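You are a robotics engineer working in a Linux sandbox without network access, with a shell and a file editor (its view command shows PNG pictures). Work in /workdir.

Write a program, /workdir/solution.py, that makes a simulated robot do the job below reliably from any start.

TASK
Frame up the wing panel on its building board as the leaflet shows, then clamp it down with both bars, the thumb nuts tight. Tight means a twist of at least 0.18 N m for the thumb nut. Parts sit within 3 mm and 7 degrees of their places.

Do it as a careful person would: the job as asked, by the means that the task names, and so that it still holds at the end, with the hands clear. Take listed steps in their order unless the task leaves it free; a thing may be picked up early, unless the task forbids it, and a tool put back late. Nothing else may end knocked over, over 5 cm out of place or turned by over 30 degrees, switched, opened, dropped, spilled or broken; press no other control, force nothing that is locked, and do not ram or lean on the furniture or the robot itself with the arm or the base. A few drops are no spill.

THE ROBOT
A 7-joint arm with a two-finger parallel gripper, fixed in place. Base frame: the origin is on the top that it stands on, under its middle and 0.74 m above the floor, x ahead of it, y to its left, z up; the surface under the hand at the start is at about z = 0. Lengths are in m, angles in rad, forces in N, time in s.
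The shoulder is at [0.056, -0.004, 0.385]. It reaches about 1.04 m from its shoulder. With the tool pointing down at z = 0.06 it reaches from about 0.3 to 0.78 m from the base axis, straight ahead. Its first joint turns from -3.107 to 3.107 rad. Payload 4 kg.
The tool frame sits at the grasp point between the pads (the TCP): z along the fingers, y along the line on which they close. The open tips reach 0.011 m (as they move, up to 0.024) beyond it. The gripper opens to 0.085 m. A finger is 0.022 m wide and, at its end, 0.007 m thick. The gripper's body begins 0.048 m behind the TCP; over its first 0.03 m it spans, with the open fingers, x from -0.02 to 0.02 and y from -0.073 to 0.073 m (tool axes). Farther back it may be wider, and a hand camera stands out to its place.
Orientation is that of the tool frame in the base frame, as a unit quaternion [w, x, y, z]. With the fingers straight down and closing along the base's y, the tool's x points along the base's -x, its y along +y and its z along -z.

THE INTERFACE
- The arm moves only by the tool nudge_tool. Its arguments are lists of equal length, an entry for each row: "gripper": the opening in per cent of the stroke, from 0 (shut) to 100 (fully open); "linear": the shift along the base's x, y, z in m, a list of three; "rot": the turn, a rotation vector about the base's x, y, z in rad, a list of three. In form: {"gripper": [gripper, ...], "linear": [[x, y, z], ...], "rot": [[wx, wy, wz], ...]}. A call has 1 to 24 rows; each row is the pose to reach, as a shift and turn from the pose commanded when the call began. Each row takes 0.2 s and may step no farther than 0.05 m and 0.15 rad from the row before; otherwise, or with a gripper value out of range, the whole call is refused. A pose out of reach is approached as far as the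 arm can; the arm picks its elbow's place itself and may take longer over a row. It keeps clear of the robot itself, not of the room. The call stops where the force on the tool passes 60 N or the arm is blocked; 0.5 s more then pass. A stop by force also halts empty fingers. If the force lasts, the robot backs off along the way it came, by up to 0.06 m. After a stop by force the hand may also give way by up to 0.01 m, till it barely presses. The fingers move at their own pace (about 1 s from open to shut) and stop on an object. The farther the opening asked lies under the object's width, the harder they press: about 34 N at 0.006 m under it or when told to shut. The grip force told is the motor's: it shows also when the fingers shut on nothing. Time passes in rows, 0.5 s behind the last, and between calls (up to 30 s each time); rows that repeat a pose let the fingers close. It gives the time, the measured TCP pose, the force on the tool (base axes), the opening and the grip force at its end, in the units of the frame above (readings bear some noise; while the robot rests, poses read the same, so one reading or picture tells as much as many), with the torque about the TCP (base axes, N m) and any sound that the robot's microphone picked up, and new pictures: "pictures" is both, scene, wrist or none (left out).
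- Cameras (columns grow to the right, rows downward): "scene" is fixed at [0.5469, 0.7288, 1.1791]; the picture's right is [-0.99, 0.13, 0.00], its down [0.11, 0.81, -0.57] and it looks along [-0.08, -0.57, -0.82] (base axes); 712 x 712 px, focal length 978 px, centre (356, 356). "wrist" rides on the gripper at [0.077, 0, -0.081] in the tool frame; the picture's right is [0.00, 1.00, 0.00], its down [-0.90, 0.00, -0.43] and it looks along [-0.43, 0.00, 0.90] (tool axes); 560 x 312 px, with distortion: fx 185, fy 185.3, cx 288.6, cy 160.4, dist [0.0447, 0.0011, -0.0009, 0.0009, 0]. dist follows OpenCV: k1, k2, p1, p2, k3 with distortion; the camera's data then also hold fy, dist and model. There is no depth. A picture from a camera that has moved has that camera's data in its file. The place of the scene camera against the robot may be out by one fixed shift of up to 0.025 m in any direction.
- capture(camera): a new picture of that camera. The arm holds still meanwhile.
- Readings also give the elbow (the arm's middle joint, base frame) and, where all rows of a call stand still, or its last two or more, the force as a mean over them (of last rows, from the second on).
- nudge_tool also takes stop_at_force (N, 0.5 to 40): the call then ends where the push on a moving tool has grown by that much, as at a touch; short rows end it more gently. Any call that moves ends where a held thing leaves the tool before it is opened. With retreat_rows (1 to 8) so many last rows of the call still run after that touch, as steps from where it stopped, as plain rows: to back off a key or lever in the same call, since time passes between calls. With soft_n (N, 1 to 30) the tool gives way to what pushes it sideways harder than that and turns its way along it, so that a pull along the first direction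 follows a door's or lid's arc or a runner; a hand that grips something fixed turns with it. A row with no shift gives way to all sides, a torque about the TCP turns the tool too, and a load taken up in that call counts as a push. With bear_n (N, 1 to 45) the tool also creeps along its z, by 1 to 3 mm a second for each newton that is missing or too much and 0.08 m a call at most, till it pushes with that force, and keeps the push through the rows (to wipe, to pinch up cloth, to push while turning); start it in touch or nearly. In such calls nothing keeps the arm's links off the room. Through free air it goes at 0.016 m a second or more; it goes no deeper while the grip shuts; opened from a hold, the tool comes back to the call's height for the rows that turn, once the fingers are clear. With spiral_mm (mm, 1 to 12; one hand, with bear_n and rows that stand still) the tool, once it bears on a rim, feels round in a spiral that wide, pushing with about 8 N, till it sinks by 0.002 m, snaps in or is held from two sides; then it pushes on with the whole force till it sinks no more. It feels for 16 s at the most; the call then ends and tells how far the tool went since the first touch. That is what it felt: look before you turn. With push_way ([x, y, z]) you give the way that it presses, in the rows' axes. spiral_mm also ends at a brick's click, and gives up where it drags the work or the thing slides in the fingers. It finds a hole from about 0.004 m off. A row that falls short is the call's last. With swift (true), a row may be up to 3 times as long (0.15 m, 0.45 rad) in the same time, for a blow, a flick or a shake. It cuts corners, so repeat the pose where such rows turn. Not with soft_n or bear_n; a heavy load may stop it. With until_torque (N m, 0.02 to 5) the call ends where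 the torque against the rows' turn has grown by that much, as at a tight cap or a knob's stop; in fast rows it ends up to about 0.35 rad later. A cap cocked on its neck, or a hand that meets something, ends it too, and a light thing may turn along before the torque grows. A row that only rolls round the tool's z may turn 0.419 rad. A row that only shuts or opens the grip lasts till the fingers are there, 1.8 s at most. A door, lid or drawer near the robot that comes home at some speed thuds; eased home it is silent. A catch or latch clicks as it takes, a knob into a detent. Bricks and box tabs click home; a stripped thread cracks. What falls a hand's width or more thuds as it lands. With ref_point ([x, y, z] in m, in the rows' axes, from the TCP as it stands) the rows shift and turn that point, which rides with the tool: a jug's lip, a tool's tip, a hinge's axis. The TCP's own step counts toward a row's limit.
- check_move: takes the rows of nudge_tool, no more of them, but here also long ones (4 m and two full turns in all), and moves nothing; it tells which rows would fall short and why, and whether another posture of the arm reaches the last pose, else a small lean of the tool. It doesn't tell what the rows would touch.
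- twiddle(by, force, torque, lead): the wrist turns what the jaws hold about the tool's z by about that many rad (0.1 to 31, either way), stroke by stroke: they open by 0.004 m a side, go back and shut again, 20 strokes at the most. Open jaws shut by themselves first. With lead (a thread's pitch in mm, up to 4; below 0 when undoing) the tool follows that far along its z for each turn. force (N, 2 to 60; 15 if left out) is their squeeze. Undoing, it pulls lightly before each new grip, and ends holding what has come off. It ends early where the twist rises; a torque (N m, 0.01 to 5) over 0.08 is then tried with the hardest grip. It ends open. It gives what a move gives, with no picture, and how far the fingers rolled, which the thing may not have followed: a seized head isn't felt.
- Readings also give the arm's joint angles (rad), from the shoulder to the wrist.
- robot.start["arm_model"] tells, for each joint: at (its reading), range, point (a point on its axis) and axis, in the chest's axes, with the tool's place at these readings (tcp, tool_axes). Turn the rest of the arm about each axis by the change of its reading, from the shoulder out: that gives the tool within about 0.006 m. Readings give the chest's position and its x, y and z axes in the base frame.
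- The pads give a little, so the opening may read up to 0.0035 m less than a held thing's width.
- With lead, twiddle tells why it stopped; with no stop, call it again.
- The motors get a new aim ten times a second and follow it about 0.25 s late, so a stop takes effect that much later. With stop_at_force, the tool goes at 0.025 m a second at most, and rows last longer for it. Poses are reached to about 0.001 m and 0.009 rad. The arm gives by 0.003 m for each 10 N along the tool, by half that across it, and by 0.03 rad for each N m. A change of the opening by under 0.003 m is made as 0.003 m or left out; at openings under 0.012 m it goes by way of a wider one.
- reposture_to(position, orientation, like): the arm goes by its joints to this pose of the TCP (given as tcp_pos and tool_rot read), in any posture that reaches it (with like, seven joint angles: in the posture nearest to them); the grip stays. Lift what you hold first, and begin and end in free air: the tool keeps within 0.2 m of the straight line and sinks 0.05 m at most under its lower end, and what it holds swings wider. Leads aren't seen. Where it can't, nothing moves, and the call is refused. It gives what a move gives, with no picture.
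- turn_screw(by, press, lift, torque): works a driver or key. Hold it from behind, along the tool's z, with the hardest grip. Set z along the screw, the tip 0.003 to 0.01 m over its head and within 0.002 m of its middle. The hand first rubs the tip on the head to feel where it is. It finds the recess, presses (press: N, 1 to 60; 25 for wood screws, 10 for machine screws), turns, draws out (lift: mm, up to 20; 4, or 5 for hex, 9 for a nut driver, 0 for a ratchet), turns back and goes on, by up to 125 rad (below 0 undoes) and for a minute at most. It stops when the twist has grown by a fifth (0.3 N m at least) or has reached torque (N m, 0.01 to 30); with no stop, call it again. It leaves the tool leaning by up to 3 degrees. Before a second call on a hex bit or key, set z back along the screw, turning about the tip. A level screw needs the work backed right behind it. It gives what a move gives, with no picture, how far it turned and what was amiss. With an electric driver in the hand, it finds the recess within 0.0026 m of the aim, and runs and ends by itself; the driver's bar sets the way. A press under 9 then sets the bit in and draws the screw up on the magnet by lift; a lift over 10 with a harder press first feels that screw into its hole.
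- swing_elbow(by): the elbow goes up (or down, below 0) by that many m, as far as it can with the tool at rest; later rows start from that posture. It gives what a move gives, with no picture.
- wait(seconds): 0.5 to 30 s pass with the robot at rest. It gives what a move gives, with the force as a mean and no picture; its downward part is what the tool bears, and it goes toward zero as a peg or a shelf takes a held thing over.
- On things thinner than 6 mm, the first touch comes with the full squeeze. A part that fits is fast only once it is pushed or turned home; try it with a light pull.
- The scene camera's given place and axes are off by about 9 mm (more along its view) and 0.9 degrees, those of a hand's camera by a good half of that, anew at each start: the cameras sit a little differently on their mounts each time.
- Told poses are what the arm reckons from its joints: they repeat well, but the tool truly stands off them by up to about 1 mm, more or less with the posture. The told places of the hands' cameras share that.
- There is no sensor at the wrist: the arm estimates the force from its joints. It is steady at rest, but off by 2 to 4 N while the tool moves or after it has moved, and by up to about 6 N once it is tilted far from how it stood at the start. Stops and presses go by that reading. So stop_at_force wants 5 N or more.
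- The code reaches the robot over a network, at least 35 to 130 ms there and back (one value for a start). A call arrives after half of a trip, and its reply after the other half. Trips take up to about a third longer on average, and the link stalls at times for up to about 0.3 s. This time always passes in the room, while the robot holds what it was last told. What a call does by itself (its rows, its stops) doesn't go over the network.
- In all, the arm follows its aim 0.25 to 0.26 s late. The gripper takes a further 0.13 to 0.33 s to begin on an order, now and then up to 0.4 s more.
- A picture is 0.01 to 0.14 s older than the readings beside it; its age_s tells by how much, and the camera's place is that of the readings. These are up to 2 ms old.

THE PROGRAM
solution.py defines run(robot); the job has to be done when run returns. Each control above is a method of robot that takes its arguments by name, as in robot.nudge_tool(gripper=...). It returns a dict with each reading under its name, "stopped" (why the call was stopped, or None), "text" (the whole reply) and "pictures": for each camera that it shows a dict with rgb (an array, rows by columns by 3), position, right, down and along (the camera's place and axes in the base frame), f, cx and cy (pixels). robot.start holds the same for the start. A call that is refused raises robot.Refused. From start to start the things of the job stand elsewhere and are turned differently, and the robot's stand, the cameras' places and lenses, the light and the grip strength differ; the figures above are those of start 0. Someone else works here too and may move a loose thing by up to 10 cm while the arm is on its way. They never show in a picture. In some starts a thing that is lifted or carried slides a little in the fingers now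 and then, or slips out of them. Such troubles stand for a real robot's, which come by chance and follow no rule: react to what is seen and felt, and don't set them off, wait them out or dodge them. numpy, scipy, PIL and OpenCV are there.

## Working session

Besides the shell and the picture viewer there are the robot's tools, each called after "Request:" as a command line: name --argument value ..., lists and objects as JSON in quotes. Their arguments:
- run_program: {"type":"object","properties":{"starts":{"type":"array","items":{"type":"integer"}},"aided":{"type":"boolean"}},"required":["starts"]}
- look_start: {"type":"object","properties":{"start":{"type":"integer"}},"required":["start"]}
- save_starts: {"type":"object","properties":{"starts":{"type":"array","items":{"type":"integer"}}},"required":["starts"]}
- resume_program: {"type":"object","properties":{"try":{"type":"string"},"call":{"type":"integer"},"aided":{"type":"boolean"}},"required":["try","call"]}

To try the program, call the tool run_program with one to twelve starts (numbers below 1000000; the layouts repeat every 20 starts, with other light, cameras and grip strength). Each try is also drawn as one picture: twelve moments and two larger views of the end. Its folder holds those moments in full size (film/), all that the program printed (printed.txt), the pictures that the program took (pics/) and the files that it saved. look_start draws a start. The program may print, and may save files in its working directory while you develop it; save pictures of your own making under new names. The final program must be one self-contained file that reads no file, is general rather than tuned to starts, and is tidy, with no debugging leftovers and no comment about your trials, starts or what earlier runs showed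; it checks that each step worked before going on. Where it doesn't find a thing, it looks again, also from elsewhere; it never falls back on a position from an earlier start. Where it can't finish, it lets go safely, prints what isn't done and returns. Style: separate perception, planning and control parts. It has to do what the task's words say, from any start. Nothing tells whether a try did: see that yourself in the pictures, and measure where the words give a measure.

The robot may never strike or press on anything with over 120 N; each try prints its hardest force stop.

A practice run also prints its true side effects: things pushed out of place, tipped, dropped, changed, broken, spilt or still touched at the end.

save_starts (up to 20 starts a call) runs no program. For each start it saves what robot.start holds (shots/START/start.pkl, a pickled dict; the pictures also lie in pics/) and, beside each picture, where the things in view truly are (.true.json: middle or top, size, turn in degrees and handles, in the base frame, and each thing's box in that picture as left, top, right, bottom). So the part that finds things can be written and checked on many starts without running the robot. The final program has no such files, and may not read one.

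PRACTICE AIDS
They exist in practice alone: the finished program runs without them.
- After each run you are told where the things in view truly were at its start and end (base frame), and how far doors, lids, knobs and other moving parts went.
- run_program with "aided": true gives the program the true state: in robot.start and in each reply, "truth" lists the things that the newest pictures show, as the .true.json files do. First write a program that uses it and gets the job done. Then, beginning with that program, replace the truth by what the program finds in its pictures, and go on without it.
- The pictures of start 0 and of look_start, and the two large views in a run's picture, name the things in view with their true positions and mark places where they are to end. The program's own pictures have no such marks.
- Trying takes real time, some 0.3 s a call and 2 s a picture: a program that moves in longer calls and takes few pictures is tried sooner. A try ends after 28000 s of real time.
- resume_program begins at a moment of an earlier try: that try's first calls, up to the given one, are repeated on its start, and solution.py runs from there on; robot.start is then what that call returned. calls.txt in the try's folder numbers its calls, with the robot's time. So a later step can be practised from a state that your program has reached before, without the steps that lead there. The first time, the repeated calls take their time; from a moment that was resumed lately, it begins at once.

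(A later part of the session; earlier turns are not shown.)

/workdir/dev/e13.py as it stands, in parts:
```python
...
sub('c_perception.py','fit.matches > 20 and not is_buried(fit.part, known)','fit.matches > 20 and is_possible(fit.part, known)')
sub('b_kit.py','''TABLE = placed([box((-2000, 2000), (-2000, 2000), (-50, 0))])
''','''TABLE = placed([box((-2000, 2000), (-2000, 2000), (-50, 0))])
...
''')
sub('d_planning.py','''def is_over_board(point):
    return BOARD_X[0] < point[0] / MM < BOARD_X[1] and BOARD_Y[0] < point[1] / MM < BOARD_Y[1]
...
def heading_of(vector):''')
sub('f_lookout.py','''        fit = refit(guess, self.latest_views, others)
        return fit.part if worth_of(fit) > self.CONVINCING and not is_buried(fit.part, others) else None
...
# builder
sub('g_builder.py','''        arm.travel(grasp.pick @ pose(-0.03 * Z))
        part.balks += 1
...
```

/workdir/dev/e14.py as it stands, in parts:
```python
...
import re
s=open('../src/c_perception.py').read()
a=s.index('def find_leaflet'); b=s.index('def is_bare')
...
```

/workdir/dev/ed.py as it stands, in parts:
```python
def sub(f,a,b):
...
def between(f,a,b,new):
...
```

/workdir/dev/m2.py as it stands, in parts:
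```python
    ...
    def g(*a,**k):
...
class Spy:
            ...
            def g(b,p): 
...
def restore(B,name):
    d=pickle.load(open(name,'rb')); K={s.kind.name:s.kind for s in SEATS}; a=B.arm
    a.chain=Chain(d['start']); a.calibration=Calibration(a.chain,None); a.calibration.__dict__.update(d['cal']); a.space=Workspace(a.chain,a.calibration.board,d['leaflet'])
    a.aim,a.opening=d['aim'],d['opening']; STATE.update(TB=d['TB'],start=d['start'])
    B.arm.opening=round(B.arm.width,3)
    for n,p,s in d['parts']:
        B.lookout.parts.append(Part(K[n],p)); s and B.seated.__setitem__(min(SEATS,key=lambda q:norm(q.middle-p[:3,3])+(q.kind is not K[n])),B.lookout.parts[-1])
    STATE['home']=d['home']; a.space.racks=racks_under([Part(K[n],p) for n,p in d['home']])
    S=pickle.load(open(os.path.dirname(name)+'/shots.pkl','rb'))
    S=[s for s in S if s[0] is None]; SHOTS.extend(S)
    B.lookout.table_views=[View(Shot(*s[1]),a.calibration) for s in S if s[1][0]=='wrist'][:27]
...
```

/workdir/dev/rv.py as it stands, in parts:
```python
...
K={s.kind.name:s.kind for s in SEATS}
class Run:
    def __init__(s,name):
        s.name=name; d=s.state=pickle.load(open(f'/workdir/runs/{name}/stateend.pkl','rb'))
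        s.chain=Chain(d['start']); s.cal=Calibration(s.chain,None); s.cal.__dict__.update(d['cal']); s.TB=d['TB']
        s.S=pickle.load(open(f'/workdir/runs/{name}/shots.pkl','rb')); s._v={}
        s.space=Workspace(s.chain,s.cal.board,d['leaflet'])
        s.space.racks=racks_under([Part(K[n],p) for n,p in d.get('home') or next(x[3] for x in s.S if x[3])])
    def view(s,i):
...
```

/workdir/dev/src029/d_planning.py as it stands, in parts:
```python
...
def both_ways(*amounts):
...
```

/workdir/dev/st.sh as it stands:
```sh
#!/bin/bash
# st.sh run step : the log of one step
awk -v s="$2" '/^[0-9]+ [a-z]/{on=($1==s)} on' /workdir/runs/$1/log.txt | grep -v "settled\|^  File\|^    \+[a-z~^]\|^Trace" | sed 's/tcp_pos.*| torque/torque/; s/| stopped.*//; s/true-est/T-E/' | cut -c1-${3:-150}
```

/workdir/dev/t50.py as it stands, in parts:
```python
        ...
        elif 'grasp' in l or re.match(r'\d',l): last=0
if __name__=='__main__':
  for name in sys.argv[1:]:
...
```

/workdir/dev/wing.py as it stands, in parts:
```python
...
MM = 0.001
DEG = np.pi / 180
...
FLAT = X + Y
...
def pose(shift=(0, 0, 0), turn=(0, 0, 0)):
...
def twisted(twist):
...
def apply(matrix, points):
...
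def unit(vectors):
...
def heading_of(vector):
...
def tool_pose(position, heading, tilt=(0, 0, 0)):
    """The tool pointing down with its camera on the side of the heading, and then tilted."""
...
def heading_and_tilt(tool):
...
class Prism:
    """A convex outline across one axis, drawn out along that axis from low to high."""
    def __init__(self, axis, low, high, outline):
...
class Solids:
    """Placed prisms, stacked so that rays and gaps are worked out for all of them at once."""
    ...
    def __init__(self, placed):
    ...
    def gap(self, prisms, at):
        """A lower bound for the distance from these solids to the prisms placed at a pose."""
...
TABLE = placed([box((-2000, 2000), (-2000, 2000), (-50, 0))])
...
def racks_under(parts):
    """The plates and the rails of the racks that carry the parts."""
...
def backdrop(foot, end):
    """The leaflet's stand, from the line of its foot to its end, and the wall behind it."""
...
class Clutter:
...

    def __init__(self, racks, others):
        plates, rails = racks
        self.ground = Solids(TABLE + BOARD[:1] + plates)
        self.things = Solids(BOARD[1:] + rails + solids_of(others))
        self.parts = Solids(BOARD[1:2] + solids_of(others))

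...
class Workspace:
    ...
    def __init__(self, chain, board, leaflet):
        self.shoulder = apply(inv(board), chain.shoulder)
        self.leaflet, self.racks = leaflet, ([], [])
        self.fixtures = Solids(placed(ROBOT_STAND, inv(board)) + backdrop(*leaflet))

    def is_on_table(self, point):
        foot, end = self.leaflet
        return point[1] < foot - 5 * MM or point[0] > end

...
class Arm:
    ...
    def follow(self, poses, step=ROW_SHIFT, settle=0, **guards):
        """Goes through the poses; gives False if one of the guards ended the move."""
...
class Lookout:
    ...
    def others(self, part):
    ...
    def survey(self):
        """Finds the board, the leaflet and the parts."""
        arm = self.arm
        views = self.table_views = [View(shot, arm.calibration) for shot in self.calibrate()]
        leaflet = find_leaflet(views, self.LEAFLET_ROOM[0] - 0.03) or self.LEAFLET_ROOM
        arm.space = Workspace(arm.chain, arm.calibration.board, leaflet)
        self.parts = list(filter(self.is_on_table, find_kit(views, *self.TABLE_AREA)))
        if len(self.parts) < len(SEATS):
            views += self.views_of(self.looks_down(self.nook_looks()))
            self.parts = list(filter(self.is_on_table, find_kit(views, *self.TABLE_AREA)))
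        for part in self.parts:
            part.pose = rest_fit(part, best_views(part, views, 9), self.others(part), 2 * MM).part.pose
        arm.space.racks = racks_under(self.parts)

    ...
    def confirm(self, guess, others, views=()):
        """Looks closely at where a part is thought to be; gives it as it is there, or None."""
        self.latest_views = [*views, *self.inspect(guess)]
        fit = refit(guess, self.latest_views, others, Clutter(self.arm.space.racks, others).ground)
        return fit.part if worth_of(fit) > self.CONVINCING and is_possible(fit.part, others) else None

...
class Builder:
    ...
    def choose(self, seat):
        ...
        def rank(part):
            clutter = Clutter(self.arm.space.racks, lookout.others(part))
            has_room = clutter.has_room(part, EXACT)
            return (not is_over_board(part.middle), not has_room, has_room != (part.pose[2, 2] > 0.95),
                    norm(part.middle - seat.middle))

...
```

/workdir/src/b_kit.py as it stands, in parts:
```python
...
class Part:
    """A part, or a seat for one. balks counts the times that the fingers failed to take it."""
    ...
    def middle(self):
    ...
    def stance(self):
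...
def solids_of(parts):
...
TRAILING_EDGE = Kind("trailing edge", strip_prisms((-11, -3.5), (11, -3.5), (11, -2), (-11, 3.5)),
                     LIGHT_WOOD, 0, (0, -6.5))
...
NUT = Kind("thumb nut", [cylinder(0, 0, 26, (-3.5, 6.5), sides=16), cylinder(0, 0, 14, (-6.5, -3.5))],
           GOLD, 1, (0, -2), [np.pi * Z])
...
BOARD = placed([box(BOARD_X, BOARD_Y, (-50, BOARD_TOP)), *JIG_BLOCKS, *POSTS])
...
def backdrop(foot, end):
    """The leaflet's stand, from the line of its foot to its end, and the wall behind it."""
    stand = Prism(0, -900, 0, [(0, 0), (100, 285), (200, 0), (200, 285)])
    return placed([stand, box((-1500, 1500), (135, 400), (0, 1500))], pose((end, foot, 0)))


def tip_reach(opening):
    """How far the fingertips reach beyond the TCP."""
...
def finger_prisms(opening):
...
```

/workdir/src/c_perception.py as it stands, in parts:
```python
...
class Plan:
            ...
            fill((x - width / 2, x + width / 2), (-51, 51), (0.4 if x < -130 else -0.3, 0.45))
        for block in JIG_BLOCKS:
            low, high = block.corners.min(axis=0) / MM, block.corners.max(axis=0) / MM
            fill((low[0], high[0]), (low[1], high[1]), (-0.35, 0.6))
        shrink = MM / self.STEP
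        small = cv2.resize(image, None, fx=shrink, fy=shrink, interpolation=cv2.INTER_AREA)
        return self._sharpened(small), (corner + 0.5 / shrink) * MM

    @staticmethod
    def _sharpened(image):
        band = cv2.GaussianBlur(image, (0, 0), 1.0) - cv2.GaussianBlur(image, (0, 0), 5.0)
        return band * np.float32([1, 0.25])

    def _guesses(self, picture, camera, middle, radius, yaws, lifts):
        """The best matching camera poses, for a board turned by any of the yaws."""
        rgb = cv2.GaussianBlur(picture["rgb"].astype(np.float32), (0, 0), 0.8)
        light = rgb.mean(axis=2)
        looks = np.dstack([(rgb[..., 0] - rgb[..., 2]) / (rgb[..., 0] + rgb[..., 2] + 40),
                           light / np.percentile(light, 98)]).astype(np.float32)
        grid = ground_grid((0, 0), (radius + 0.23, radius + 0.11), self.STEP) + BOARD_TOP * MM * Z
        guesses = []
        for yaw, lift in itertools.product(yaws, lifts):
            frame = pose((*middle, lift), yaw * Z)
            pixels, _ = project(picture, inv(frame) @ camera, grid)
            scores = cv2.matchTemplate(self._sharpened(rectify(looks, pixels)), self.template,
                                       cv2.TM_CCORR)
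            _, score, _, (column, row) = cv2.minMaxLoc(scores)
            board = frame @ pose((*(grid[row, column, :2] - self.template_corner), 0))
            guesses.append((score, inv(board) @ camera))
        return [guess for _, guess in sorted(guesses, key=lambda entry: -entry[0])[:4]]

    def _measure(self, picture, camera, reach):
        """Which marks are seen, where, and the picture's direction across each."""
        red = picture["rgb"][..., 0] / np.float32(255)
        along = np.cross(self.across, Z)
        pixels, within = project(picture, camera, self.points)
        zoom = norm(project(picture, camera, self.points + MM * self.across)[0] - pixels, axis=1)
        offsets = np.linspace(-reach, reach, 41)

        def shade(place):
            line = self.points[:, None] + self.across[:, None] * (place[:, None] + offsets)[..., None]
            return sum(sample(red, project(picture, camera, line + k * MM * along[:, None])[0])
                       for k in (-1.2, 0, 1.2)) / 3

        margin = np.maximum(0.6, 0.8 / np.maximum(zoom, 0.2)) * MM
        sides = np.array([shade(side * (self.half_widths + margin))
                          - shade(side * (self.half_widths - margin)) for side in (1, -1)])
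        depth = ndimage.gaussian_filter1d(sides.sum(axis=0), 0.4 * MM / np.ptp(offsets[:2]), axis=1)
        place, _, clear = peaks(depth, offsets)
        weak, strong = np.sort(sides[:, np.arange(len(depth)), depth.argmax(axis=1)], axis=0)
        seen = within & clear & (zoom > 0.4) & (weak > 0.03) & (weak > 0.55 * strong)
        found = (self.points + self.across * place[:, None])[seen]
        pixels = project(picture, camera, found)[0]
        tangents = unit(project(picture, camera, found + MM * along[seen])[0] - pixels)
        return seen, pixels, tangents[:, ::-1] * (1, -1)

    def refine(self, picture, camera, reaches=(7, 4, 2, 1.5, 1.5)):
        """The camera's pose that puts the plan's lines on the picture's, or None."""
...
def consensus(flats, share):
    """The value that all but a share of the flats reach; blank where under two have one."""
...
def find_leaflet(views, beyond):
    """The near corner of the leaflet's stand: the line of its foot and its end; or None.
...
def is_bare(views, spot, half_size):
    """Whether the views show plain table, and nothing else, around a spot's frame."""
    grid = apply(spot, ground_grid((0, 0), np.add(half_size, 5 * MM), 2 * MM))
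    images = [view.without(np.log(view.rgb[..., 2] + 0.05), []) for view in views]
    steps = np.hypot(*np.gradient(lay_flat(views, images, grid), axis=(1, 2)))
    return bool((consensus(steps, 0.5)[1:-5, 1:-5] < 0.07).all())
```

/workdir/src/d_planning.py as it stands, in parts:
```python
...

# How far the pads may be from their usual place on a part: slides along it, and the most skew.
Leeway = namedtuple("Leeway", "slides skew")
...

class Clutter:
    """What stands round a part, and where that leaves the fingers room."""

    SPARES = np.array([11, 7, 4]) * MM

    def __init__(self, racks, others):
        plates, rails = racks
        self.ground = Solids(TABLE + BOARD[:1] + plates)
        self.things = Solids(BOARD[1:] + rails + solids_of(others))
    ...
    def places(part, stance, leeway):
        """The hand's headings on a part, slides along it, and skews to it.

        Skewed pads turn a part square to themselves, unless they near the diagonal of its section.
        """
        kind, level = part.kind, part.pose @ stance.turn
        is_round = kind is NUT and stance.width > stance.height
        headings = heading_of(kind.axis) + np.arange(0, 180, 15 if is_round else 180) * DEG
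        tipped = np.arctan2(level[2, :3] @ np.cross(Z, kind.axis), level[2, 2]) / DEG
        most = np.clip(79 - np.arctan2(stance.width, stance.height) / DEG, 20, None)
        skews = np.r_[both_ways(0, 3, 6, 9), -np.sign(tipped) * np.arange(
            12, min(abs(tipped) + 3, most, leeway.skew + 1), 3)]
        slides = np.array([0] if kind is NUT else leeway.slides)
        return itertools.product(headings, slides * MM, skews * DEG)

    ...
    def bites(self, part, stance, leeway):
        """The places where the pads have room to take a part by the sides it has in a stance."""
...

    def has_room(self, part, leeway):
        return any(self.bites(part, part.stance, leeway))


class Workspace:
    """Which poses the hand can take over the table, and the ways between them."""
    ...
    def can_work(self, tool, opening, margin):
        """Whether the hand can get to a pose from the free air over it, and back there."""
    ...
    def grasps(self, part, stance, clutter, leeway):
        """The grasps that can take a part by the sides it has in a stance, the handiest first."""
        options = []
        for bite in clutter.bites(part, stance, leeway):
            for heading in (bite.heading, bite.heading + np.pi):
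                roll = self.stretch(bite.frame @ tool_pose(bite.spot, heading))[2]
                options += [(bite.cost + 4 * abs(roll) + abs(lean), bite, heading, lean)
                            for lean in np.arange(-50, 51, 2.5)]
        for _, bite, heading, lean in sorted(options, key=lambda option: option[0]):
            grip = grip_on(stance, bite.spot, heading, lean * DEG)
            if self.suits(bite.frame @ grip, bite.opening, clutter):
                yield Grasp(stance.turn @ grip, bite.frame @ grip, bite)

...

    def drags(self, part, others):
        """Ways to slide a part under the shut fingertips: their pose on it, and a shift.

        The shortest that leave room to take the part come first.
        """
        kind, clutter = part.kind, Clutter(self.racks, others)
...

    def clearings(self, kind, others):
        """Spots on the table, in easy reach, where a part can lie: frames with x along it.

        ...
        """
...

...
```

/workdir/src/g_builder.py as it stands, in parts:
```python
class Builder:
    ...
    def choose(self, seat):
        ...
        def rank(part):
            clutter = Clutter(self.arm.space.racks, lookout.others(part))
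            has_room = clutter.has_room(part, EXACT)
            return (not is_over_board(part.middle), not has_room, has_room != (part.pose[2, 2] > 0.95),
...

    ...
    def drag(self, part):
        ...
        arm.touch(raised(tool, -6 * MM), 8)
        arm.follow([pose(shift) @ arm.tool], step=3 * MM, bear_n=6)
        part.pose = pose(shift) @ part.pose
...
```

View /workdir/v/a.png

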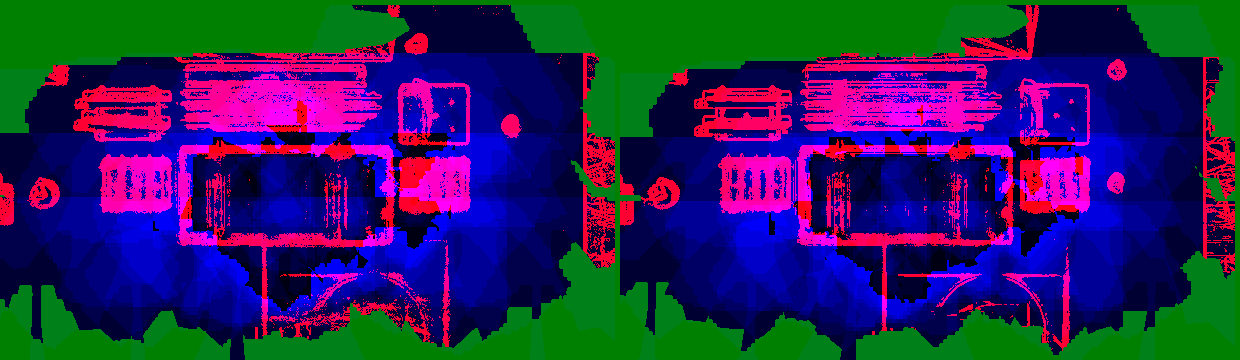

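```bash
cd /workdir/dev; cat > e15.py <<'E'
from ed import *
sub('c_perception.py','''    return bool((consensus(steps, 0.5)[1:-5, 1:-5] < 0.07).all())''','''    steps = consensus(steps, 0.5)[1:-5, 1:-5]
    return np.isnan(steps).mean() < 0.05 and not (steps > 0.07).any()''')
sub('b_kit.py','Prism(0, -900, 0, [(0, 0), (100, 285)','Prism(0, -900, 4, [(0, 0), (100, 285)')
between('d_planning.py','# How far the pads may be from','class Clutter','''# How far the pads may be from their usual place on a part: slides along it, the most skew across
# it, and leans along it.
Leeway = namedtuple("Leeway", "slides skew leans", defaults=[np.arange(-50, 51, 2.5)])
EXACT = Leeway(both_ways(0, 3, 6, 12, 24, 38), 9)
LOOSE = Leeway(EXACT.slides + both_ways(18, 30, 44, 60, 100, 140, 156, 168), 72)
COARSE = Leeway(both_ways(0, 24, 44, 168), 9, both_ways(0, 10, 20, 35, 50))
# Pads that take a flat rib by its edges keep hold of it only near its nose.
RIB_NOSE = Leeway([-20, -25, -30, -35], 20)


''')
sub('d_planning.py','''        skews = np.r_[both_ways(0, 3, 6, 9), -np.sign(tipped) * np.arange(
            12, min(abs(tipped) + 3, most, leeway.skew + 1), 3)]
''','''        either_way = 27 if stance.height > 2 * stance.width else 9
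        skews = np.array([skew for skew in both_ways(*range(0, int(min(most, leeway.skew)) + 1, 3))
                          if abs(skew) <= either_way or 0 < -skew * np.sign(tipped) < abs(tipped) + 3])
''')
sub('d_planning.py','for lean in np.arange(-50, 51, 2.5)]','for lean in leeway.leans]')
sub('d_planning.py','''    def has_room(self, part, leeway):
        return any(self.bites(part, part.stance, leeway))
''','''    def has_room(self, part):
        return any(self.bites(part, part.stance, EXACT))
''')
sub('g_builder.py','clutter.has_room(part, EXACT)','clutter.has_room(part)')
between('d_planning.py','    def drags(self','    def clearings','''    @staticmethod
    def pressers(part):
        """Poses in which the shut fingertips bear on a part, upright or leaning from the leaflet."""
        kind, along = part.kind, unit(part.axis * FLAT)
        top = apply(part.pose, kind.corners * (1 - kind.axis))[:, 2].max()
        tips = np.array([(x, y, tip_reach(0) / MM) for x in (-11, 11) for y in (-7, 7)]) * MM
        for tilt, slide, side, quarters in itertools.product(
                (0, 15, 30), (0, 15, -15, 30, -30), (0, 0.5, -0.5), (0, 2, 1, 3)):
            spot = np.r_[part.middle[:2], top - 1.5 * MM] + slide * MM * part.axis
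            spot += side * part.stance.width * np.cross(Z, along)
            tool = tool_pose(spot, heading_of(along) + quarters * np.pi / 2, tilt * DEG * X)
            corners = apply(tool, tips)
            yield pose(spot - corners[corners[:, 2] < corners[:, 2].min() + MM].mean(axis=0)) @ tool

    def drags(self, part, others):
        """Ways to slide a part under the shut fingertips: their pose on it, and a shift.

        The shortest that bring the part to where it can be taken come first.
        """
        kind, clutter = part.kind, Clutter(self.racks, others)
        things = Solids(BOARD + sum(self.racks, []) + solids_of(others))
        tightest = min(things.gap(kind.prisms, part.pose), 0) - MM
        along = unit(part.axis * FLAT)

        def can_press(tool):
            return things.gap(finger_prisms(0), tool) > 0.5 * MM and self.can_work(tool, 0, 3 * MM)

        pressers, options = list(filter(can_press, self.pressers(part))), []
        for way in (np.cross(Z, along), np.cross(along, Z), along, -along):
            free, roomy, option = pressers, 0, None
            for shift in np.outer(np.r_[3:30:3, 30:160:6], way * MM):
                moved = Part(kind, pose(shift) @ part.pose)
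                free = list(itertools.dropwhile(lambda tool: not can_press(pose(shift) @ tool), free))
                if (roomy == 3 or not free or things.gap(kind.prisms, moved.pose) < tightest
                        or self.fixtures.gap(kind.prisms, moved.pose) < -4 * MM):
                    break
                roomy += any(self.grasps(moved, moved.stance, clutter, COARSE))
                option = (-roomy, norm(shift) if roomy else -norm(shift)), free[0], shift
            options += [option] if option else []
        return [option[1:] for option in sorted(options, key=lambda option: option[0])]

''')
sub('g_builder.py','''        arm.follow([pose(shift) @ arm.tool], step=3 * MM, bear_n=6)''','''        arm.follow([pose(shift) @ arm.tool], step=3 * MM, bear_n=6, push_way=[0, 0, -1])''')
E
python e15.py; bash build.sh; cat > t65.py <<'E'
from rv import *
import time,sys
def ways(R,p,O):
    S=R.space; C=Clutter(S.racks,O)
    for st in {id(s):s for s in (p.kind.upright,p.stance)}.values():
        t=time.time(); g=next(S.grasps(p,st,C,LOOSE),None); print('  stance',[s is st for s in p.kind.stances].index(True),g and (np.round(g.bite.spot*1000),np.round(np.degrees(heading_and_tilt(g.pick)[1])),g.bite.opening,g.bite.cost),'%.1fs'%(time.time()-t))
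    t=time.time(); print('  drags',[(np.round(t_[:3,3]*1000),np.round(np.degrees(heading_and_tilt(t_)[1][0])),np.round(s[:2]*1000)) for t_,s in S.drags(p,O)],'%.1fs'%(time.time()-t))
if __name__=='__main__':
  for name,kind,at in [('030_40',TRAILING_EDGE,(-21.2,278.5,1.0,-166.0,-0.6,0.1)),('030_42',TRAILING_EDGE,(-20.5,274.2,10.4,90.0,-0.1,-0.1)),('030_53',TRAILING_EDGE,(-20.6,278.6,11.8,68.6,0.2,0.6)),('030_46',TRAILING_EDGE,(-18.7,245.7,17.4,-0.0,1.1,0.7)),('030_57',NUT,(266.3,301.9,3.5,-16.9,6.4,-44))]:
    R=Run(name.replace('_','_start')); first=next(i for i,x in enumerate(R.S) if x[3])
    racks=R.space.racks; R.space=Workspace(R.chain,R.cal.board,find_leaflet([R.view(i) for i in range(27)],0.25)); R.space.racks=racks
    P=[Part(K[n],p) for n,p,s in R.state['parts']]; p=Part(kind,twisted(np.r_[np.array(at[:3])*MM,np.array(at[3:])*DEG]))
    me=min((q for q in P if q.kind is kind),key=lambda q:norm(q.middle-p.middle)); print(name,R.space.leaflet); ways(R,p,[q for q in P if q is not me])
E
python t65.py
```

```text
030_40 (np.float64(0.29400000000000004), np.float64(0.19600000000000017))
  stance 0 None 0.0s
  stance 2 None 2.0s
  drags [(array([-21., 268.,  31.]), np.float64(15.0), array([84.,  1.])), (array([-21., 279.,  31.]), np.float64(15.0), array([-156.,   -1.])), (array([-21., 268.,  31.]), np.float64(15.0), array([-0.,  6.]))] 3.3s
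030_42 (np.float64(0.28), np.float64(0.20000000000000018))
  stance 0 None 0.0s
  stance 3 None 13.3s
  drags [(array([-20., 265.,  44.]), np.float64(30.0), array([84., -0.])), (array([-20., 265.,  44.]), np.float64(30.0), array([-156.,    0.])), (array([-20., 265.,  44.]), np.float64(30.0), array([-0., -6.])), (array([-20., 265.,  44.]), np.float64(30.0), array([0., 3.]))] 19.6s
030_53 (np.float64(0.28600000000000003), np.float64(0.2240000000000002))
  stance 0 None 0.0s
  stance 3 None 16.2s
  drags [(array([-21., 273.,  44.]), np.float64(30.0), array([114.,   1.])), (array([-21., 276.,  45.]), np.float64(15.0), array([-156.,   -2.])), (array([-21., 276.,  45.]), np.float64(15.0), array([ 0., -6.])), (array([-21., 269.,  44.]), np.float64(30.0), array([-0.,  3.]))] 22.3s
030_46 (np.float64(0.29000000000000004), np.float64(0.16200000000000014))
  stance 0 (array([18.,  0., -7.]), array([-0.,  1.,  0.]), np.float64(0.026), np.float64(18.0)) 0.1s
  drags [(array([-19., 246.,  43.]), np.float64(-0.0), array([9., 0.])), (array([-19., 246.,  43.]), np.float64(-0.0), array([-9., -0.]))] 0.3s
030_57 (np.float64(0.28400000000000003), np.float64(0.19200000000000017))
  stance 0 None 0.1s
  drags [(array([234., 289.,  44.]), np.float64(30.0), array([ 13., -13.])), (array([243., 280.,  44.]), np.float64(30.0), array([-34., -34.])), (array([243., 280.,  44.]), np.float64(30.0), array([-17.,  17.])), (array([234., 289.,  44.]), np.float64(30.0), array([2., 2.]))] 0.9s
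```

```bash
cd /workdir/dev; cat > e16.py <<'E'
from ed import *
sub('d_planning.py','''        either_way = 27 if stance.height > 2 * stance.width else 9
        skews = np.array([skew for skew in both_ways(*range(0, int(min(most, leeway.skew)) + 1, 3))
                          if abs(skew) <= either_way or 0 < -skew * np.sign(tipped) < abs(tipped) + 3])
''','''        skews = np.r_[both_ways(0, 3, 6, 9), -np.sign(tipped) * np.arange(
            12, min(abs(tipped) + 3, most, leeway.skew + 1), 3)]
''')
sub('d_planning.py','''    def __init__(self, racks, others):
        plates, rails = racks
        self.ground = Solids(TABLE + BOARD[:1] + plates)
        self.things = Solids(BOARD[1:] + rails + solids_of(others))
''','''    def __init__(self, plates, obstacles, others):
        self.ground = Solids(TABLE + BOARD[:1] + plates)
        self.things = Solids(BOARD[1:] + obstacles + solids_of(others))
        self.all = Solids(BOARD + plates + obstacles + solids_of(others))
''')
sub('d_planning.py','''        self.leaflet, self.racks = leaflet, ([], [])
''','''        self.leaflet, self.plates, self.rails = leaflet, [], []
''')
sub('d_planning.py','''    def is_on_table(self, point):''','''    def clutter(self, others):
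        return Clutter(self.plates, self.rails + backdrop(*self.leaflet), others)

    def is_on_table(self, point):''')
s=open('../src/d_planning.py').read()
s=s.replace('Clutter(self.racks, others)','self.clutter(others)'); open('../src/d_planning.py','w').write(s)
sub('d_planning.py','''        things = Solids(BOARD + sum(self.racks, []) + solids_of(others))
        tightest = min(things.gap(kind.prisms, part.pose), 0) - MM
''','''        tightest = min(clutter.all.gap(kind.prisms, part.pose), 0) - MM
''')
sub('d_planning.py','''            return things.gap(finger_prisms(0), tool) > 0.5 * MM and self.can_work(tool, 0, 3 * MM)''','''            return clutter.all.gap(finger_prisms(0), tool) > MM / 2 and self.can_work(tool, 0, 3 * MM)''')
sub('d_planning.py','''                if (roomy == 3 or not free or things.gap(kind.prisms, moved.pose) < tightest
                        or self.fixtures.gap(kind.prisms, moved.pose) < -4 * MM):''','''                if roomy == 3 or not free or clutter.all.gap(kind.prisms, moved.pose) < tightest:''')
sub('d_planning.py','''        things = Solids(BOARD + sum(self.racks, []) + solids_of(others))
        room =''','''        things = self.clutter(others).all
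        room =''')
sub('f_lookout.py','arm.space.racks = racks_under(self.parts)','arm.space.plates, arm.space.rails = racks_under(self.parts)')
sub('f_lookout.py','Clutter(self.arm.space.racks, others).ground','self.arm.space.clutter(others).ground')
sub('g_builder.py','''            clutter = Clutter(self.arm.space.racks, lookout.others(part))
            has_room = clutter.has_room(part)
''','''            has_room = self.arm.space.clutter(lookout.others(part)).has_room(part)
''')
for f in ('rv.py','m2.py'):
    s=open(f).read().replace('s.space.racks=','s.space.plates,s.space.rails=').replace('a.space.racks=','a.space.plates,a.space.rails='); open(f,'w').write(s)
s=open('t65.py').read().replace('Clutter(S.racks,O)','S.clutter(O)').replace('racks=R.space.racks;','racks=R.space.plates,R.space.rails;').replace('R.space.racks=racks','R.space.plates,R.space.rails=racks'); open('t65.py','w').write(s)
E
python e16.py; bash build.sh; grep -n "racks" wing.py; python t65.py; ./st.sh 030_start50 4 170;  ./st.sh 030_start50 6 170 | head -60
```

```text
381:def racks_under(parts):
382:    """The plates and the rails of the racks that carry the parts."""
1724:        arm.space.plates, arm.space.rails = racks_under(self.parts)
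030_40 (np.float64(0.29400000000000004), np.float64(0.19600000000000017))
  stance 0 None 0.0s
  stance 2 None 0.2s
  drags [(array([-21., 268.,  31.]), np.float64(15.0), array([84.,  1.])), (array([-21., 279.,  31.]), np.float64(15.0), array([-156.,   -1.])), (array([-21., 268.,  31.]), np.float64(15.0), array([-0.,  3.]))] 1.9s
030_42 (np.float64(0.28), np.float64(0.20000000000000018))
  stance 0 None 0.0s
  stance 3 None 0.1s
  drags [(array([-20., 265.,  44.]), np.float64(30.0), array([84., -0.])), (array([-20., 265.,  44.]), np.float64(30.0), array([-156.,    0.])), (array([-20., 265.,  44.]), np.float64(30.0), array([-0., -6.]))] 2.0s
030_53 (np.float64(0.28600000000000003), np.float64(0.2240000000000002))
  stance 0 None 0.1s
  stance 3 None 0.2s
  drags [(array([-21., 273.,  44.]), np.float64(30.0), array([114.,   1.])), (array([-21., 276.,  45.]), np.float64(15.0), array([-156.,   -2.])), (array([-21., 276.,  45.]), np.float64(15.0), array([ 0., -6.])), (array([-21., 269.,  44.]), np.float64(30.0), array([-0.,  3.]))] 2.3s
030_46 (np.float64(0.29000000000000004), np.float64(0.16200000000000014))
  stance 0 (array([18.,  0., -7.]), array([-0.,  1.,  0.]), np.float64(0.026), np.float64(18.0)) 0.1s
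  drags [(array([-19., 246.,  43.]), np.float64(-0.0), array([9., 0.])), (array([-19., 246.,  43.]), np.float64(-0.0), array([-9., -0.]))] 0.4s
030_57 (np.float64(0.28400000000000003), np.float64(0.19200000000000017))
  stance 0 None 0.1s
  drags [(array([234., 289.,  44.]), np.float64(30.0), array([ 13., -13.])), (array([243., 280.,  44.]), np.float64(30.0), array([-59., -60.])), (array([243., 280.,  44.]), np.float64(30.0), array([-17.,  17.])), (array([234., 289.,  44.]), np.float64(30.0), array([2., 2.]))] 1.3s
4 root rib call 149 t 237.6
   grasp [-325.2 30.3 17.2] [-0.0 4.0 22.6 90.0 0.0 -0.0 14.0 0.0]
   fit pick #52 0.96 67 [-0.0 -0.3 -0.0 0.0 -0.0 0.0] T-E [-0.0 0.2 0.8] yaw -0.0 tilt 0.0
   touch [0.6 0.0 -0.8] [0.3 -0.6 2.6]  call 153
   shut 2.8
   SABOTAGE 4 of 10 [-262.8 26.2 101.0]
   DROPPED sabotage call 156
   fit locate #55 0.20 37 [-294.5 27.9 96.4 4.1 -89.9 2.6] stance 1 T-E [-3.1 0.2 -73.4] yaw 83.8 tilt 18.0
 GAVEUP Trouble('no root rib was found')
6 wing rib call 311 t 469.4
   grasp [-297.9 30.2 17.6] [-0.0 4.0 21.1 89.9 0.0 3.0 14.0 15.0]
   fit pick #117 0.67 30 [-1.3 -0.6 0.0 -0.0 -0.0 -2.0] T-E [-0.5 0.6 0.3] yaw 2.1 tilt 13.0
   touch [-0.9 0.1 -0.0] [-0.9 0.1 1.8]  call 318
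   shut 6.4
   DROPPED the fingers did not shut on the part call 322
   fit locate #120 0.82 132 [-294.5 28.4 24.6 -0.0 -0.0 -0.4] stance 0 T-E [-3.8 1.9 -6.6] yaw 0.4 tilt 0.0
   misfit 297.8 x [-221.5 28.4 -2.9 -0.0 -0.0 -0.4] | seat T-E [-37.3 0.6 0.5] yaw 0.0 tilt 0.0
   grasp [-294.5 28.4 24.6] [-0.0 4.0 21.1 89.6 -0.0 -0.0 14.0 0.0]
   fit pick #121 0.94 29 [-0.2 -0.9 0.0 0.0 -0.0 -0.0] T-E [-3.6 2.8 -6.6] yaw 0.5 tilt 0.0
   touch [-0.4 0.0 -0.1] [1.2 0.8 1.3]  call 333
   shut 5.9
   DROPPED the fingers did not shut on the part call 337
   fit locate #124 0.82 156 [-294.2 28.5 24.7 0.0 0.0 0.1] stance 0 T-E [-4.1 1.8 -6.7] yaw -0.1 tilt 0.0
   fit locate #158 0.86 128 [-294.1 28.3 24.3 0.0 -0.0 0.1] stance 0 T-E [-4.2 1.9 -6.3] yaw -0.1 tilt 0.0
   SEARCH [-294.1 28.3 24.3 0.0 -0.0 0.1]
   misfit 297.3 x [-221.1 28.3 -3.2 0.0 -0.0 0.1] | seat T-E [-37.3 0.6 0.5] yaw 0.0 tilt 0.0
   grasp [-294.1 28.3 24.3] [-0.0 16.0 21.1 90.1 0.0 -0.0 14.0 12.0]
   fit pick #159 0.96 45 [-0.5 -0.2 -0.0 0.0 0.0 0.0] T-E [-3.8 2.2 -6.3] yaw -0.1 tilt 0.0
   touch [-0.2 0.3 -1.0] [-0.2 0.5 -0.1]  call 426
   shut 5.9
   DROPPED the fingers did not shut on the part call 430
   fit locate #162 0.80 131 [-292.9 28.5 24.0 -0.0 0.0 0.5] stance 0 T-E [-5.5 1.8 -6.0] yaw -0.5 tilt 0.0
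   misfit 295.7 x [-219.9 28.5 -3.5 -0.0 0.0 0.5] | seat T-E [-37.3 0.6 0.5] yaw 0.0 tilt 0.0
   grasp [-292.9 28.5 24.0] [-0.0 -8.0 21.1 90.5 -0.0 0.0 14.0 12.0]
   fit pick #163 0.92 11 [0.3 -1.2 0.0 -0.0 0.0 0.0] T-E [-5.8 2.9 -6.0] yaw -0.6 tilt 0.0
   touch [-0.0 -0.6 -0.5] [1.5 -0.2 3.4]  call 442
   shut 5.9
   DROPPED the fingers did not shut on the part call 446
   fit locate #166 0.88 163 [-294.7 27.6 24.2 -0.0 0.0 0.6] stance 0 T-E [-3.6 2.7 -6.2] yaw 0.4 tilt 0.0
   misfit 298.0 x [-221.7 27.6 -3.3 -0.0 0.0 0.6] | seat T-E [-37.3 0.6 0.5] yaw 0.0 tilt 0.0
   grasp [-294.7 27.6 24.2] [-0.0 4.0 21.1 90.6 -0.0 0.0 14.0 0.0]
   fit pick #167 0.95 37 [-0.1 -1.7 0.0 0.0 -0.0 0.2] T-E [-3.5 4.4 -6.2] yaw 0.2 tilt 0.0
   touch [1.0 0.4 -0.2] [-0.3 0.2 1.8]  call 460
   shut 5.9
   DROPPED the fingers did not shut on the part call 464
   fit locate #170 0.81 130 [-293.1 28.1 23.8 0.0 0.0 0.3] stance 0 T-E [-5.2 2.2 -5.8] yaw -0.3 tilt 0.0
   fit locate #204 0.24 36 [600.2 -93.2 9.5 0.0 0.0 -0.0] stance 0 T-E [-248.0 123.5 8.5] yaw 0.0 tilt 0.0
   fit locate #206 0.24 36 [599.9 -92.8 9.5 -0.0 -0.0 0.2] stance 0 T-E [-247.7 123.1 8.5] yaw -0.2 tilt 0.0
   fit locate #232 0.83 123 [-293.3 28.2 23.8 0.0 0.0 0.4] stance 0 T-E [-5.1 2.0 -5.8] yaw -0.4 tilt 0.0
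   SEARCH [-293.3 28.2 23.8 0.0 0.0 0.4]
   misfit 296.1 x [-220.3 28.2 -3.7 0.0 0.0 0.4] | seat T-E [-37.3 0.6 0.5] yaw 0.0 tilt 0.0
   grasp [-293.3 28.2 23.8] [-0.0 4.0 21.1 90.4 0.0 0.0 14.0 0.0]
   fit pick #233 1.00 14 [-0.5 -2.3 0.0 0.0 -0.0 0.1] T-E [-4.6 4.4 -5.9] yaw -0.5 tilt 0.0
   touch [-0.5 -0.2 0.5] [1.3 -0.1 2.7]  call 609
   shut 5.9
   DROPPED the fingers did not shut on the part call 613
   fit locate #236 0.81 128 [-293.2 27.6 23.5 0.0 0.0 0.5] stance 0 T-E [-5.2 2.7 -5.5] yaw -0.5 tilt 0.0
   misfit 295.9 x [-220.2 27.6 -4.0 0.0 0.0 0.5] | seat T-E [-37.3 0.6 0.5] yaw 0.0 tilt 0.0
   grasp [-293.2 27.6 23.5] [-0.0 16.0 21.1 90.5 0.0 0.0 14.0 12.0]
   fit pick #237 0.94 16 [-0.8 0.0 0.0 0.0 -0.0 0.0] T-E [-4.4 2.7 -5.5] yaw -0.5 tilt 0.0
   touch [-0.1 0.3 0.0] [0.0 -0.9 0.4]  call 625
   shut 5.9
   DROPPED the fingers did not shut on the part call 629
   fit locate #240 0.77 126 [-292.4 27.6 23.5 -0.0 0.0 0.7] stance 0 T-E [-6.0 2.7 -5.5] yaw -0.7 tilt 0.0
   misfit 294.8 x [-219.4 27.6 -4.0 -0.0 0.0 0.7] | seat T-E [-37.3 0.6 0.5] yaw 0.0 tilt 0.0
   grasp [-292.4 27.6 23.5] [-0.0 -8.0 21.1 90.7 -0.0 0.0 14.0 12.0]
   fit pick #241 0.90 9 [-0.3 -1.2 0.0 -0.0 -0.0 0.0] T-E [-5.7 3.9 -5.5] yaw -0.7 tilt 0.0
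   DROPPED the part is not where it was call 638
   fit locate #244 0.77 122 [-292.4 27.6 24.1 -0.0 -0.0 0.7] stance 0 T-E [-6.0 2.6 -6.1] yaw -0.7 tilt 0.0
```

```bash
cd /workdir; sed -n '421,640p' src/c_perception.py
```

```text
    return sorted(views, key=worth, reverse=True)[:count]


def lay_flat(views, images, grid):
    """Each view's image on a level grid of points; blank (NaN) where it has no steep look at them."""
    coarse, flats = grid[::4, ::4], []
    for view, image in zip(views, images):
        pixels, within = view.project(coarse)
        pixels[~within | (unit(view.eye - coarse)[..., 2] < 0.55)] = np.nan
        pixels = cv2.warpAffine(np.float32(pixels), np.diag([4.0, 4, 0])[:2], grid.shape[1::-1],
                                borderValue=(np.nan,) * 2)
        flats.append(np.where(np.isnan(pixels[..., 0]), np.nan, rectify(image, pixels)))
    return np.array(flats)


def consensus(flats, share):
    """The value that all but a share of the flats reach; blank where under two have one."""
    count = np.isfinite(flats).sum(axis=0)
    level = np.take_along_axis(np.sort(flats, axis=0), np.int32(count * share)[None], axis=0)[0]
    return np.where(count >= 2, level, np.nan)


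def painted(views, paint, known, grid, heights):
    """How strongly most views show a paint on a grid at each height; blank (NaN) where hidden."""
    images = [view.without(view.paints[paint], BROWN_PATCHES + solids_of(known)) for view in views]
    return np.array([consensus(lay_flat(views, images, grid + height * Z), 0.25)
                     for height in heights])


Blob = namedtuple("Blob", "middle axis length width")


def find_blobs(views, paint, middle, half_size):
    """Level patches of a paint, at the heights where parts are laid out."""
    step, heights = 1.5 * MM, np.arange(6, 27, 4) * MM
    grid, blobs = ground_grid(middle, half_size, step), []
    for height, level in zip(heights, painted(views, paint, [], grid, heights)):
        for least in (0.035, 0.07, 0.14):
            contours, _ = cv2.findContours(np.uint8(level > least), cv2.RETR_EXTERNAL,
                                           cv2.CHAIN_APPROX_NONE)
            for centre, sides, angle in map(cv2.minAreaRect, contours):
                blobs.append(Blob(grid[0, 0] + (*np.multiply(centre, step), height),
                                  direction((angle + 90 * (sides[1] > sides[0])) * DEG),
                                  (max(sides) + 1) * step, (min(sides) + 1) * step))
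    return [blob for blob in blobs if blob.length > 0.015]


class Streaks:
    """Finds straight runs of a kind's paint and length, even if they slope or are partly hidden."""

    CELL, STEP = np.array([2, 2, 4]) * MM, 3 * MM

    def __init__(self, kind, views, known, middle, half_size):
        self.kind, grid = kind, ground_grid(middle, half_size, self.CELL[0])
        self.corner = grid[0, 0] + self.CELL[2] / 2 * Z
        paint = painted(views, kind.paint, known, grid, self.corner[2] + self.CELL[2] * np.arange(15))
        size = int((max(kind.width, kind.height) + 16 * MM) / self.CELL[0])
        narrow = np.minimum(ndimage.white_tophat(np.fmax(paint, 0), (1, size, size)), 0.12)
        blur = (kind.width + kind.height) / 12 / self.CELL[0]
        self.evidence = ndimage.gaussian_filter(narrow - 0.012 * np.isfinite(paint), (0.6, blur, blur))
        self.axes = np.array([unit(direction(yaw) + rise * MM / max(kind.length, 0.1) * Z)
                              for yaw in np.arange(0, np.pi, 5 * MM / kind.length)
                              for rise in range(-48, 49, 8)])

    def through(self, seed):
        """The best run through a point: its mean evidence, and the blob that it makes."""
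        count = int(self.kind.length / self.STEP)
        reach = np.arange(-count, count + 1) * self.STEP
        cells = (seed - self.corner + self.axes[:, None] * reach[:, None]) / self.CELL
        sums = ndimage.map_coordinates(self.evidence, cells.T[::-1], order=1, mode="grid-constant",
                                       cval=0).cumsum(axis=0)
        runs = sums[count:] - sums[:-count]
        first, way = np.unravel_index(runs.argmax(), runs.shape)
        middle = seed + (reach[first] + (count + 1) * self.STEP / 2) * self.axes[way]
        return runs.max() / count, Blob(middle, self.axes[way], self.kind.length, self.kind.width)

    def near(self, spot):
        """The runs, with the plainest and the nearest to a spot first."""
        def nearness(points):
            return np.exp(-norm((points - spot) * FLAT, axis=-1) / 0.25)

        tops = self.evidence == np.maximum(ndimage.maximum_filter(self.evidence, (5, 7, 7)), 0.01)
        seeds = self.corner + np.argwhere(tops)[:, ::-1] * self.CELL
        seeds, runs = seeds[np.argsort(-self.evidence[tops] * nearness(seeds))], []
        while len(seeds) and len(runs) < 40:
            score, blob = self.through(seeds[0])
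            runs.append((score * nearness(blob.middle), blob))
            offsets = (seeds - blob.middle) * FLAT
            seeds = seeds[(norm(np.cross(offsets, unit(blob.axis * FLAT)), axis=1) > 12 * MM)
                          | (norm(offsets, axis=1) > blob.length / 2 + 12 * MM)]
        return [blob for _, blob in sorted(runs, key=lambda run: -run[0])]


def has_colour(kind, blob, views):
    """Whether a blob's hue, between yellow (0) and red (1), is that of a kind."""
    points = blob.middle + np.linspace(-0.4, 0.4, 25)[:, None] * blob.length * blob.axis
    colours = [np.zeros((1, 3))]
    for view in views:
        pixels, within = view.project(points)
        columns, rows = pixels[within & (unit(view.eye - points)[:, 2] > 0.8)].round().astype(int).T
        colours.append(view.rgb[rows, columns][view.paints["warm"][rows, columns] > 0.1])
    red, green, blue = np.concatenate(colours).sum(axis=0)
    return kind.redness[0] < (red - green) / (red - blue + 1e-9) < kind.redness[1]


def best_guess(kind, middle, axis, views, others, rolls=ROLLS, sway=SWAY):
    """The best fit of a part at any of the rolls, along an axis or (if clearly better) against it."""
    spread = [6 * MM] * 3 + [sway, sway, 4 * DEG]
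    guesses, fits = [], []
    for roll, way in itertools.product(rolls, (1, -1)):
        guess = aligned(kind, middle, way * axis) @ pose(turn=roll * kind.axis)
        if not any(np.allclose(guess, old @ twin) for old in guesses for twin in kind.symmetries):
            guesses.append(guess)
            fit = fit_part(Part(kind, guess), views, others, spread)
            fits.append((worth_of(fit) + 0.06 * way + 0.03 * (roll == 0), fit))
    return max(fits, key=lambda pair: pair[0])[1]


def fit_blob(kind, blob, likely_axis, views, others, **freedom):
    """The best fit of a part to a blob, in the views that show it best."""
    axis = blob.axis * (1 if blob.axis @ likely_axis > 0 else -1)
    nearest = best_views(Part(kind, aligned(kind, blob.middle, axis)), views, 7)
    return best_guess(kind, blob.middle, axis, nearest, others, **freedom)


def slid_fit(fit, views, others):
    """A long part's fit, moved along itself if that clearly suits its ends better."""
    kind = fit.part.kind
    rivals = [rest_fit(Part(kind, fit.part.pose @ pose(slide * MM * kind.axis)), views, others, 3 * MM)
              for slide in both_ways(*range(10, 61, 10))]
    return max([fit, *rivals], key=lambda rival: (
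        rival.matches * (2 - 1 / max(rival.support, 0.1)) + 12 * (rival is fit)))


def refit(part, views, others, ground):
    """Fits a part about where it was thought to be, even if it has rolled over or slid there."""
    kind, fit = part.kind, rest_fit(part, views, others, 3 * MM)
    if kind.is_long and not is_over_board(fit.part.middle):
        fit = slid_fit(fit, views, others)
    upright = fit.part.stance is kind.upright
    if fit.support < 0.8 or not upright:
        rivals = [best_guess(kind, fit.part.middle + 7 * MM * way, fit.part.axis, views, others)
                  for way in (0, fit.part.axis, -fit.part.axis, Z)]
        rival = rest_fit(max(rivals, key=worth_of).part, views, others, 2 * MM)
        fit = rival if worth_of(rival) > worth_of(fit) + 0.1 * upright else fit
    level = ground.top_at(fit.part.middle)
    if fit.part.bottom < level + 2.5 * MM and abs(fit.part.axis[2]) * kind.length < 3 * MM:
        rival = steady_fit(fit.part, level, views, others)
        fit = rival if worth_of(rival) > worth_of(fit) - 0.12 else fit
    at = max((fit.part.pose @ twin for twin in kind.symmetries), key=lambda at: round(at[2, 2]))
    return fit._replace(part=Part(kind, at))


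def identify(blobs, kind, views, known):
    """The upright parts of a kind that the blobs turn out to be."""
    fits, tried = [], []
    for blob in sorted(blobs, key=lambda blob: abs(blob.length - kind.length - 3 * MM)):
        sure = [fit.part for fit in fits if fit.support > 0.8]
        if (abs(blob.length - kind.length) < 9 * MM + 0.01 * kind.length
                and -5 * MM < blob.width - kind.width < 13 * MM
                and sum(norm((blob.middle - other)[:2]) < 9 * MM for other in tried) < 5
                and not any(part.covers(blob.middle) for part in known + sure)
                and has_colour(kind, blob, views)):
            tried.append(blob.middle)
            fit = fit_blob(kind, blob, kind.axis, views, known + sure, rolls=[0], sway=2 * DEG)
            if fit.support > 0.55 and fit.matches > 30 and is_possible(fit.part, known):
                fits.append(fit)
    distinct = []
    for fit in sorted(fits, key=lambda fit: -fit.support):
        if not any(other.covers(fit.part.middle) for other in distinct):
            distinct.append(fit.part)
    return distinct


def find_kit(views, middle, half_size):
    """The parts that the views show laid out in an area."""
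    kinds = sorted(dict.fromkeys(seat.kind for seat in SEATS), key=lambda kind: -kind.length)
    found = []
    for paint in ("green", "warm"):
        blobs = find_blobs(views, paint, middle, half_size)
        for kind in kinds:
            found += identify(blobs, kind, views, found) if kind.paint == paint else []
    return found


def find_strays(lost, views, known, middle, half_size):
    """Parts like a lost one that the views show in an area, however they lie."""
    kind = lost.kind
    blobs = Streaks(kind, views, known, middle, half_size).near(lost.middle)
    for blob in itertools.islice((blob for blob in blobs if has_colour(kind, blob, views)), 8):
        fit = fit_blob(kind, blob, lost.axis, views, known)
        if fit.support > 0.45 and fit.matches > 20 and is_possible(fit.part, known):
            yield fit.part


def find_leaflet(views, beyond):
    """The near corner of the leaflet's stand: the line of its foot and its end; or None.

    Its footprint is where no view shows the table's own tint.
    """
    grid = ground_grid((0.25, beyond + 0.045), (0.25, 0.045), 2 * MM)[::-1]
    images = [view.without(cv2.blur(view.paints["warm"], (3, 3)), []) for view in views]
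    tint = np.fmin.reduce(lay_flat(views, images, grid))
    votes = np.nan_to_num(np.sign(tint - np.nanpercentile(tint, 30) - 0.03), nan=0.02)
    sums = votes.cumsum(axis=0).cumsum(axis=1)
    x, y, _ = grid[np.unravel_index(sums.argmax(), sums.shape)]
    return (y, x) if sums.max() > 200 else None


def is_bare(views, spot, half_size):
    """Whether the views show plain table, and nothing else, around a spot's frame."""
    grid = apply(spot, ground_grid((0, 0), np.add(half_size, 5 * MM), 2 * MM))
    images = [view.without(np.log(view.rgb[..., 2] + 0.05), []) for view in views]
    steps = np.hypot(*np.gradient(lay_flat(views, images, grid), axis=(1, 2)))
    steps = consensus(steps, 0.5)[1:-5, 1:-5]
    return np.isnan(steps).mean() < 0.05 and not (steps > 0.07).any()
```

```bash
cd /workdir/dev; ./st.sh 030_start1 0 150 | grep -v "touch\|CLEARING\|fit pick" | head -90
```

```text
0 leading edge call 65 t 111.5
   UPRIGHT
   grasp [-20.1 150.3 17.7] [4.0 -0.0 18.2 -180.0 0.0 -0.0 13.0 0.0]
   shut 5.9
   fit locate #34 0.99 190 [-224.5 -150.0 4.3 105.6 -0.0 -0.0] stance 3 T-E [-1.0 -0.0 -1.3] yaw 0.0 tilt 90.0
   grasp [-224.5 -150.0 4.3] [-7.7 24.0 -0.0 178.2 15.4 -12.7 17.5 13.0]
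   shut 9.9
   WAY prop
   fit locate #40 0.88 155 [-74.9 -81.0 15.4 0.5 -127.0 -127.0] stance 3 T-E [-0.7 0.3 -0.4] yaw -0.5 tilt 90.0
   grasp [-74.9 -81.0 15.4] [160.0 1.3 18.4 -179.5 -42.0 -0.4 16.3 396.0]
   shut 5.9
   shut 5.9
   WAY stand_up
   fit locate #46 0.98 224 [-224.3 -135.7 5.7 0.0 -0.0 -179.8] stance 0 T-E [-0.6 0.5 -0.7] yaw -0.2 tilt 0.0
   UPRIGHT
   grasp [-224.3 -135.7 5.7] [4.0 0.0 18.2 -179.8 -0.0 -0.0 17.0 0.0]
   shut 5.9
   fit locate #52 0.99 191 [-224.6 -140.0 3.8 0.2 -143.4 -108.7] stance 3 T-E [-0.9 -0.2 -0.8] yaw -0.1 tilt 90.0
   grasp [-224.6 -140.0 3.8] [-0.0 22.3 -0.0 -179.9 -12.6 -0.0 21.8 25.0]
   ! nudge_tool stopped in row 2: the held thing left the tool; the commanded pose is now the measured one 
   DROPPED the part slipped out of the fingers call 157
   WAY prop
   shut 0.0
   fit locate #58 1.00 196 [-224.7 -142.2 3.2 0.1 143.4 108.7] stance 3 T-E [-0.8 -0.7 -0.2] yaw 0.1 tilt 107.0
   grasp [-224.7 -142.2 3.2] [-0.0 22.3 -0.0 179.9 -12.6 0.0 17.8 25.0]
   shut 10.5
   WAY prop
   fit locate #64 0.90 130 [-75.5 -80.0 15.0 0.0 -143.4 -108.8] stance 3 T-E [-0.8 -0.1 0.0] yaw -0.0 tilt 107.0
   grasp [-75.5 -80.0 15.0] [-0.0 22.4 -0.0 -180.0 -9.6 -0.0 22.1 40.0]
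   shut 10.5
   WAY prop
   fit locate #70 0.90 127 [-74.8 -80.1 15.0 0.0 127.3 127.3] stance 3 T-E [-1.5 0.1 0.0] yaw 0.0 tilt 97.0
   grasp [-74.8 -80.1 15.0] [160.0 1.3 18.4 180.0 -42.0 0.0 13.3 396.0]
   shut 5.9
   shut 5.9
   WAY stand_up
   fit locate #76 0.98 222 [-225.0 -136.3 5.9 -0.0 -0.0 -180.0] stance 0 T-E [-0.5 0.4 -0.9] yaw -0.0 tilt 0.0
   UPRIGHT
   grasp [-225.0 -136.3 5.9] [4.0 0.0 18.2 -180.0 -0.0 0.0 17.0 0.0]
   shut 5.9
   fit locate #82 0.98 294 [-217.4 -157.2 4.2 104.9 14.5 11.0] stance 3 T-E [-1.0 0.1 -1.2] yaw 0.2 tilt 90.0
   grasp [-217.4 -157.2 4.2] [-7.7 24.0 -0.0 -166.0 18.2 -8.0 17.5 13.0]
   shut 9.9
   WAY prop
   fit locate #88 0.91 156 [-75.4 -80.1 14.9 0.1 127.2 127.2] stance 3 T-E [-0.3 -0.7 0.1] yaw 0.1 tilt 106.0
   grasp [-75.4 -80.1 14.9] [160.0 1.3 18.4 179.9 -42.0 0.1 13.3 396.0]
   shut 9.6
   DROPPED the fingers did not shut on the part call 293
   WAY stand_up
   fit locate #94 0.79 89 [-76.0 -84.9 16.7 0.2 -159.9 82.6] stance 1 T-E [-0.3 -5.0 -13.7] yaw -0.1 tilt 90.0
   grasp [-76.0 -84.9 16.7] [-0.0 -20.2 0.0 -179.9 35.3 0.1 21.5 0.0]
   shut 0.0
   DROPPED the fingers did not shut on the part call 316
   WAY prop
   fit locate #100 0.74 75 [-12.6 -82.3 16.8 -0.0 0.0 179.9] stance 0 T-E [-63.7 -6.2 -13.8] yaw 0.1 tilt 107.0
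   fit locate #108 0.99 105 [-75.4 -88.2 3.1 0.0 -127.3 -127.3] stance 3 T-E [-0.9 -0.3 -0.1] yaw -0.0 tilt 107.0
   SEARCH [-75.4 -88.2 3.1 0.0 -127.3 -127.3]
   grasp [-75.4 -88.2 3.1] [156.0 20.2 -0.0 -180.0 0.0 -0.0 21.5 132.0]
   shut 11.2
   WAY prop
   DROPPED the arm fell short of its aim call 365
   ! reposture_to None 
   DROPPED the arm fell short of its aim call 369
   fit locate #114 0.90 147 [75.5 -81.8 15.0 0.1 143.4 108.7] stance 3 T-E [0.2 -0.4 0.0] yaw 0.1 tilt 107.0
   grasp [75.5 -81.8 15.0] [-0.0 22.3 -0.0 179.9 -12.6 0.0 14.8 25.0]
   shut 10.5
   WAY prop
   fit locate #120 0.93 137 [-74.6 -80.0 15.2 0.1 -143.4 -108.8] stance 3 T-E [-0.3 -0.1 -0.2] yaw -0.1 tilt 90.0
   END False
```

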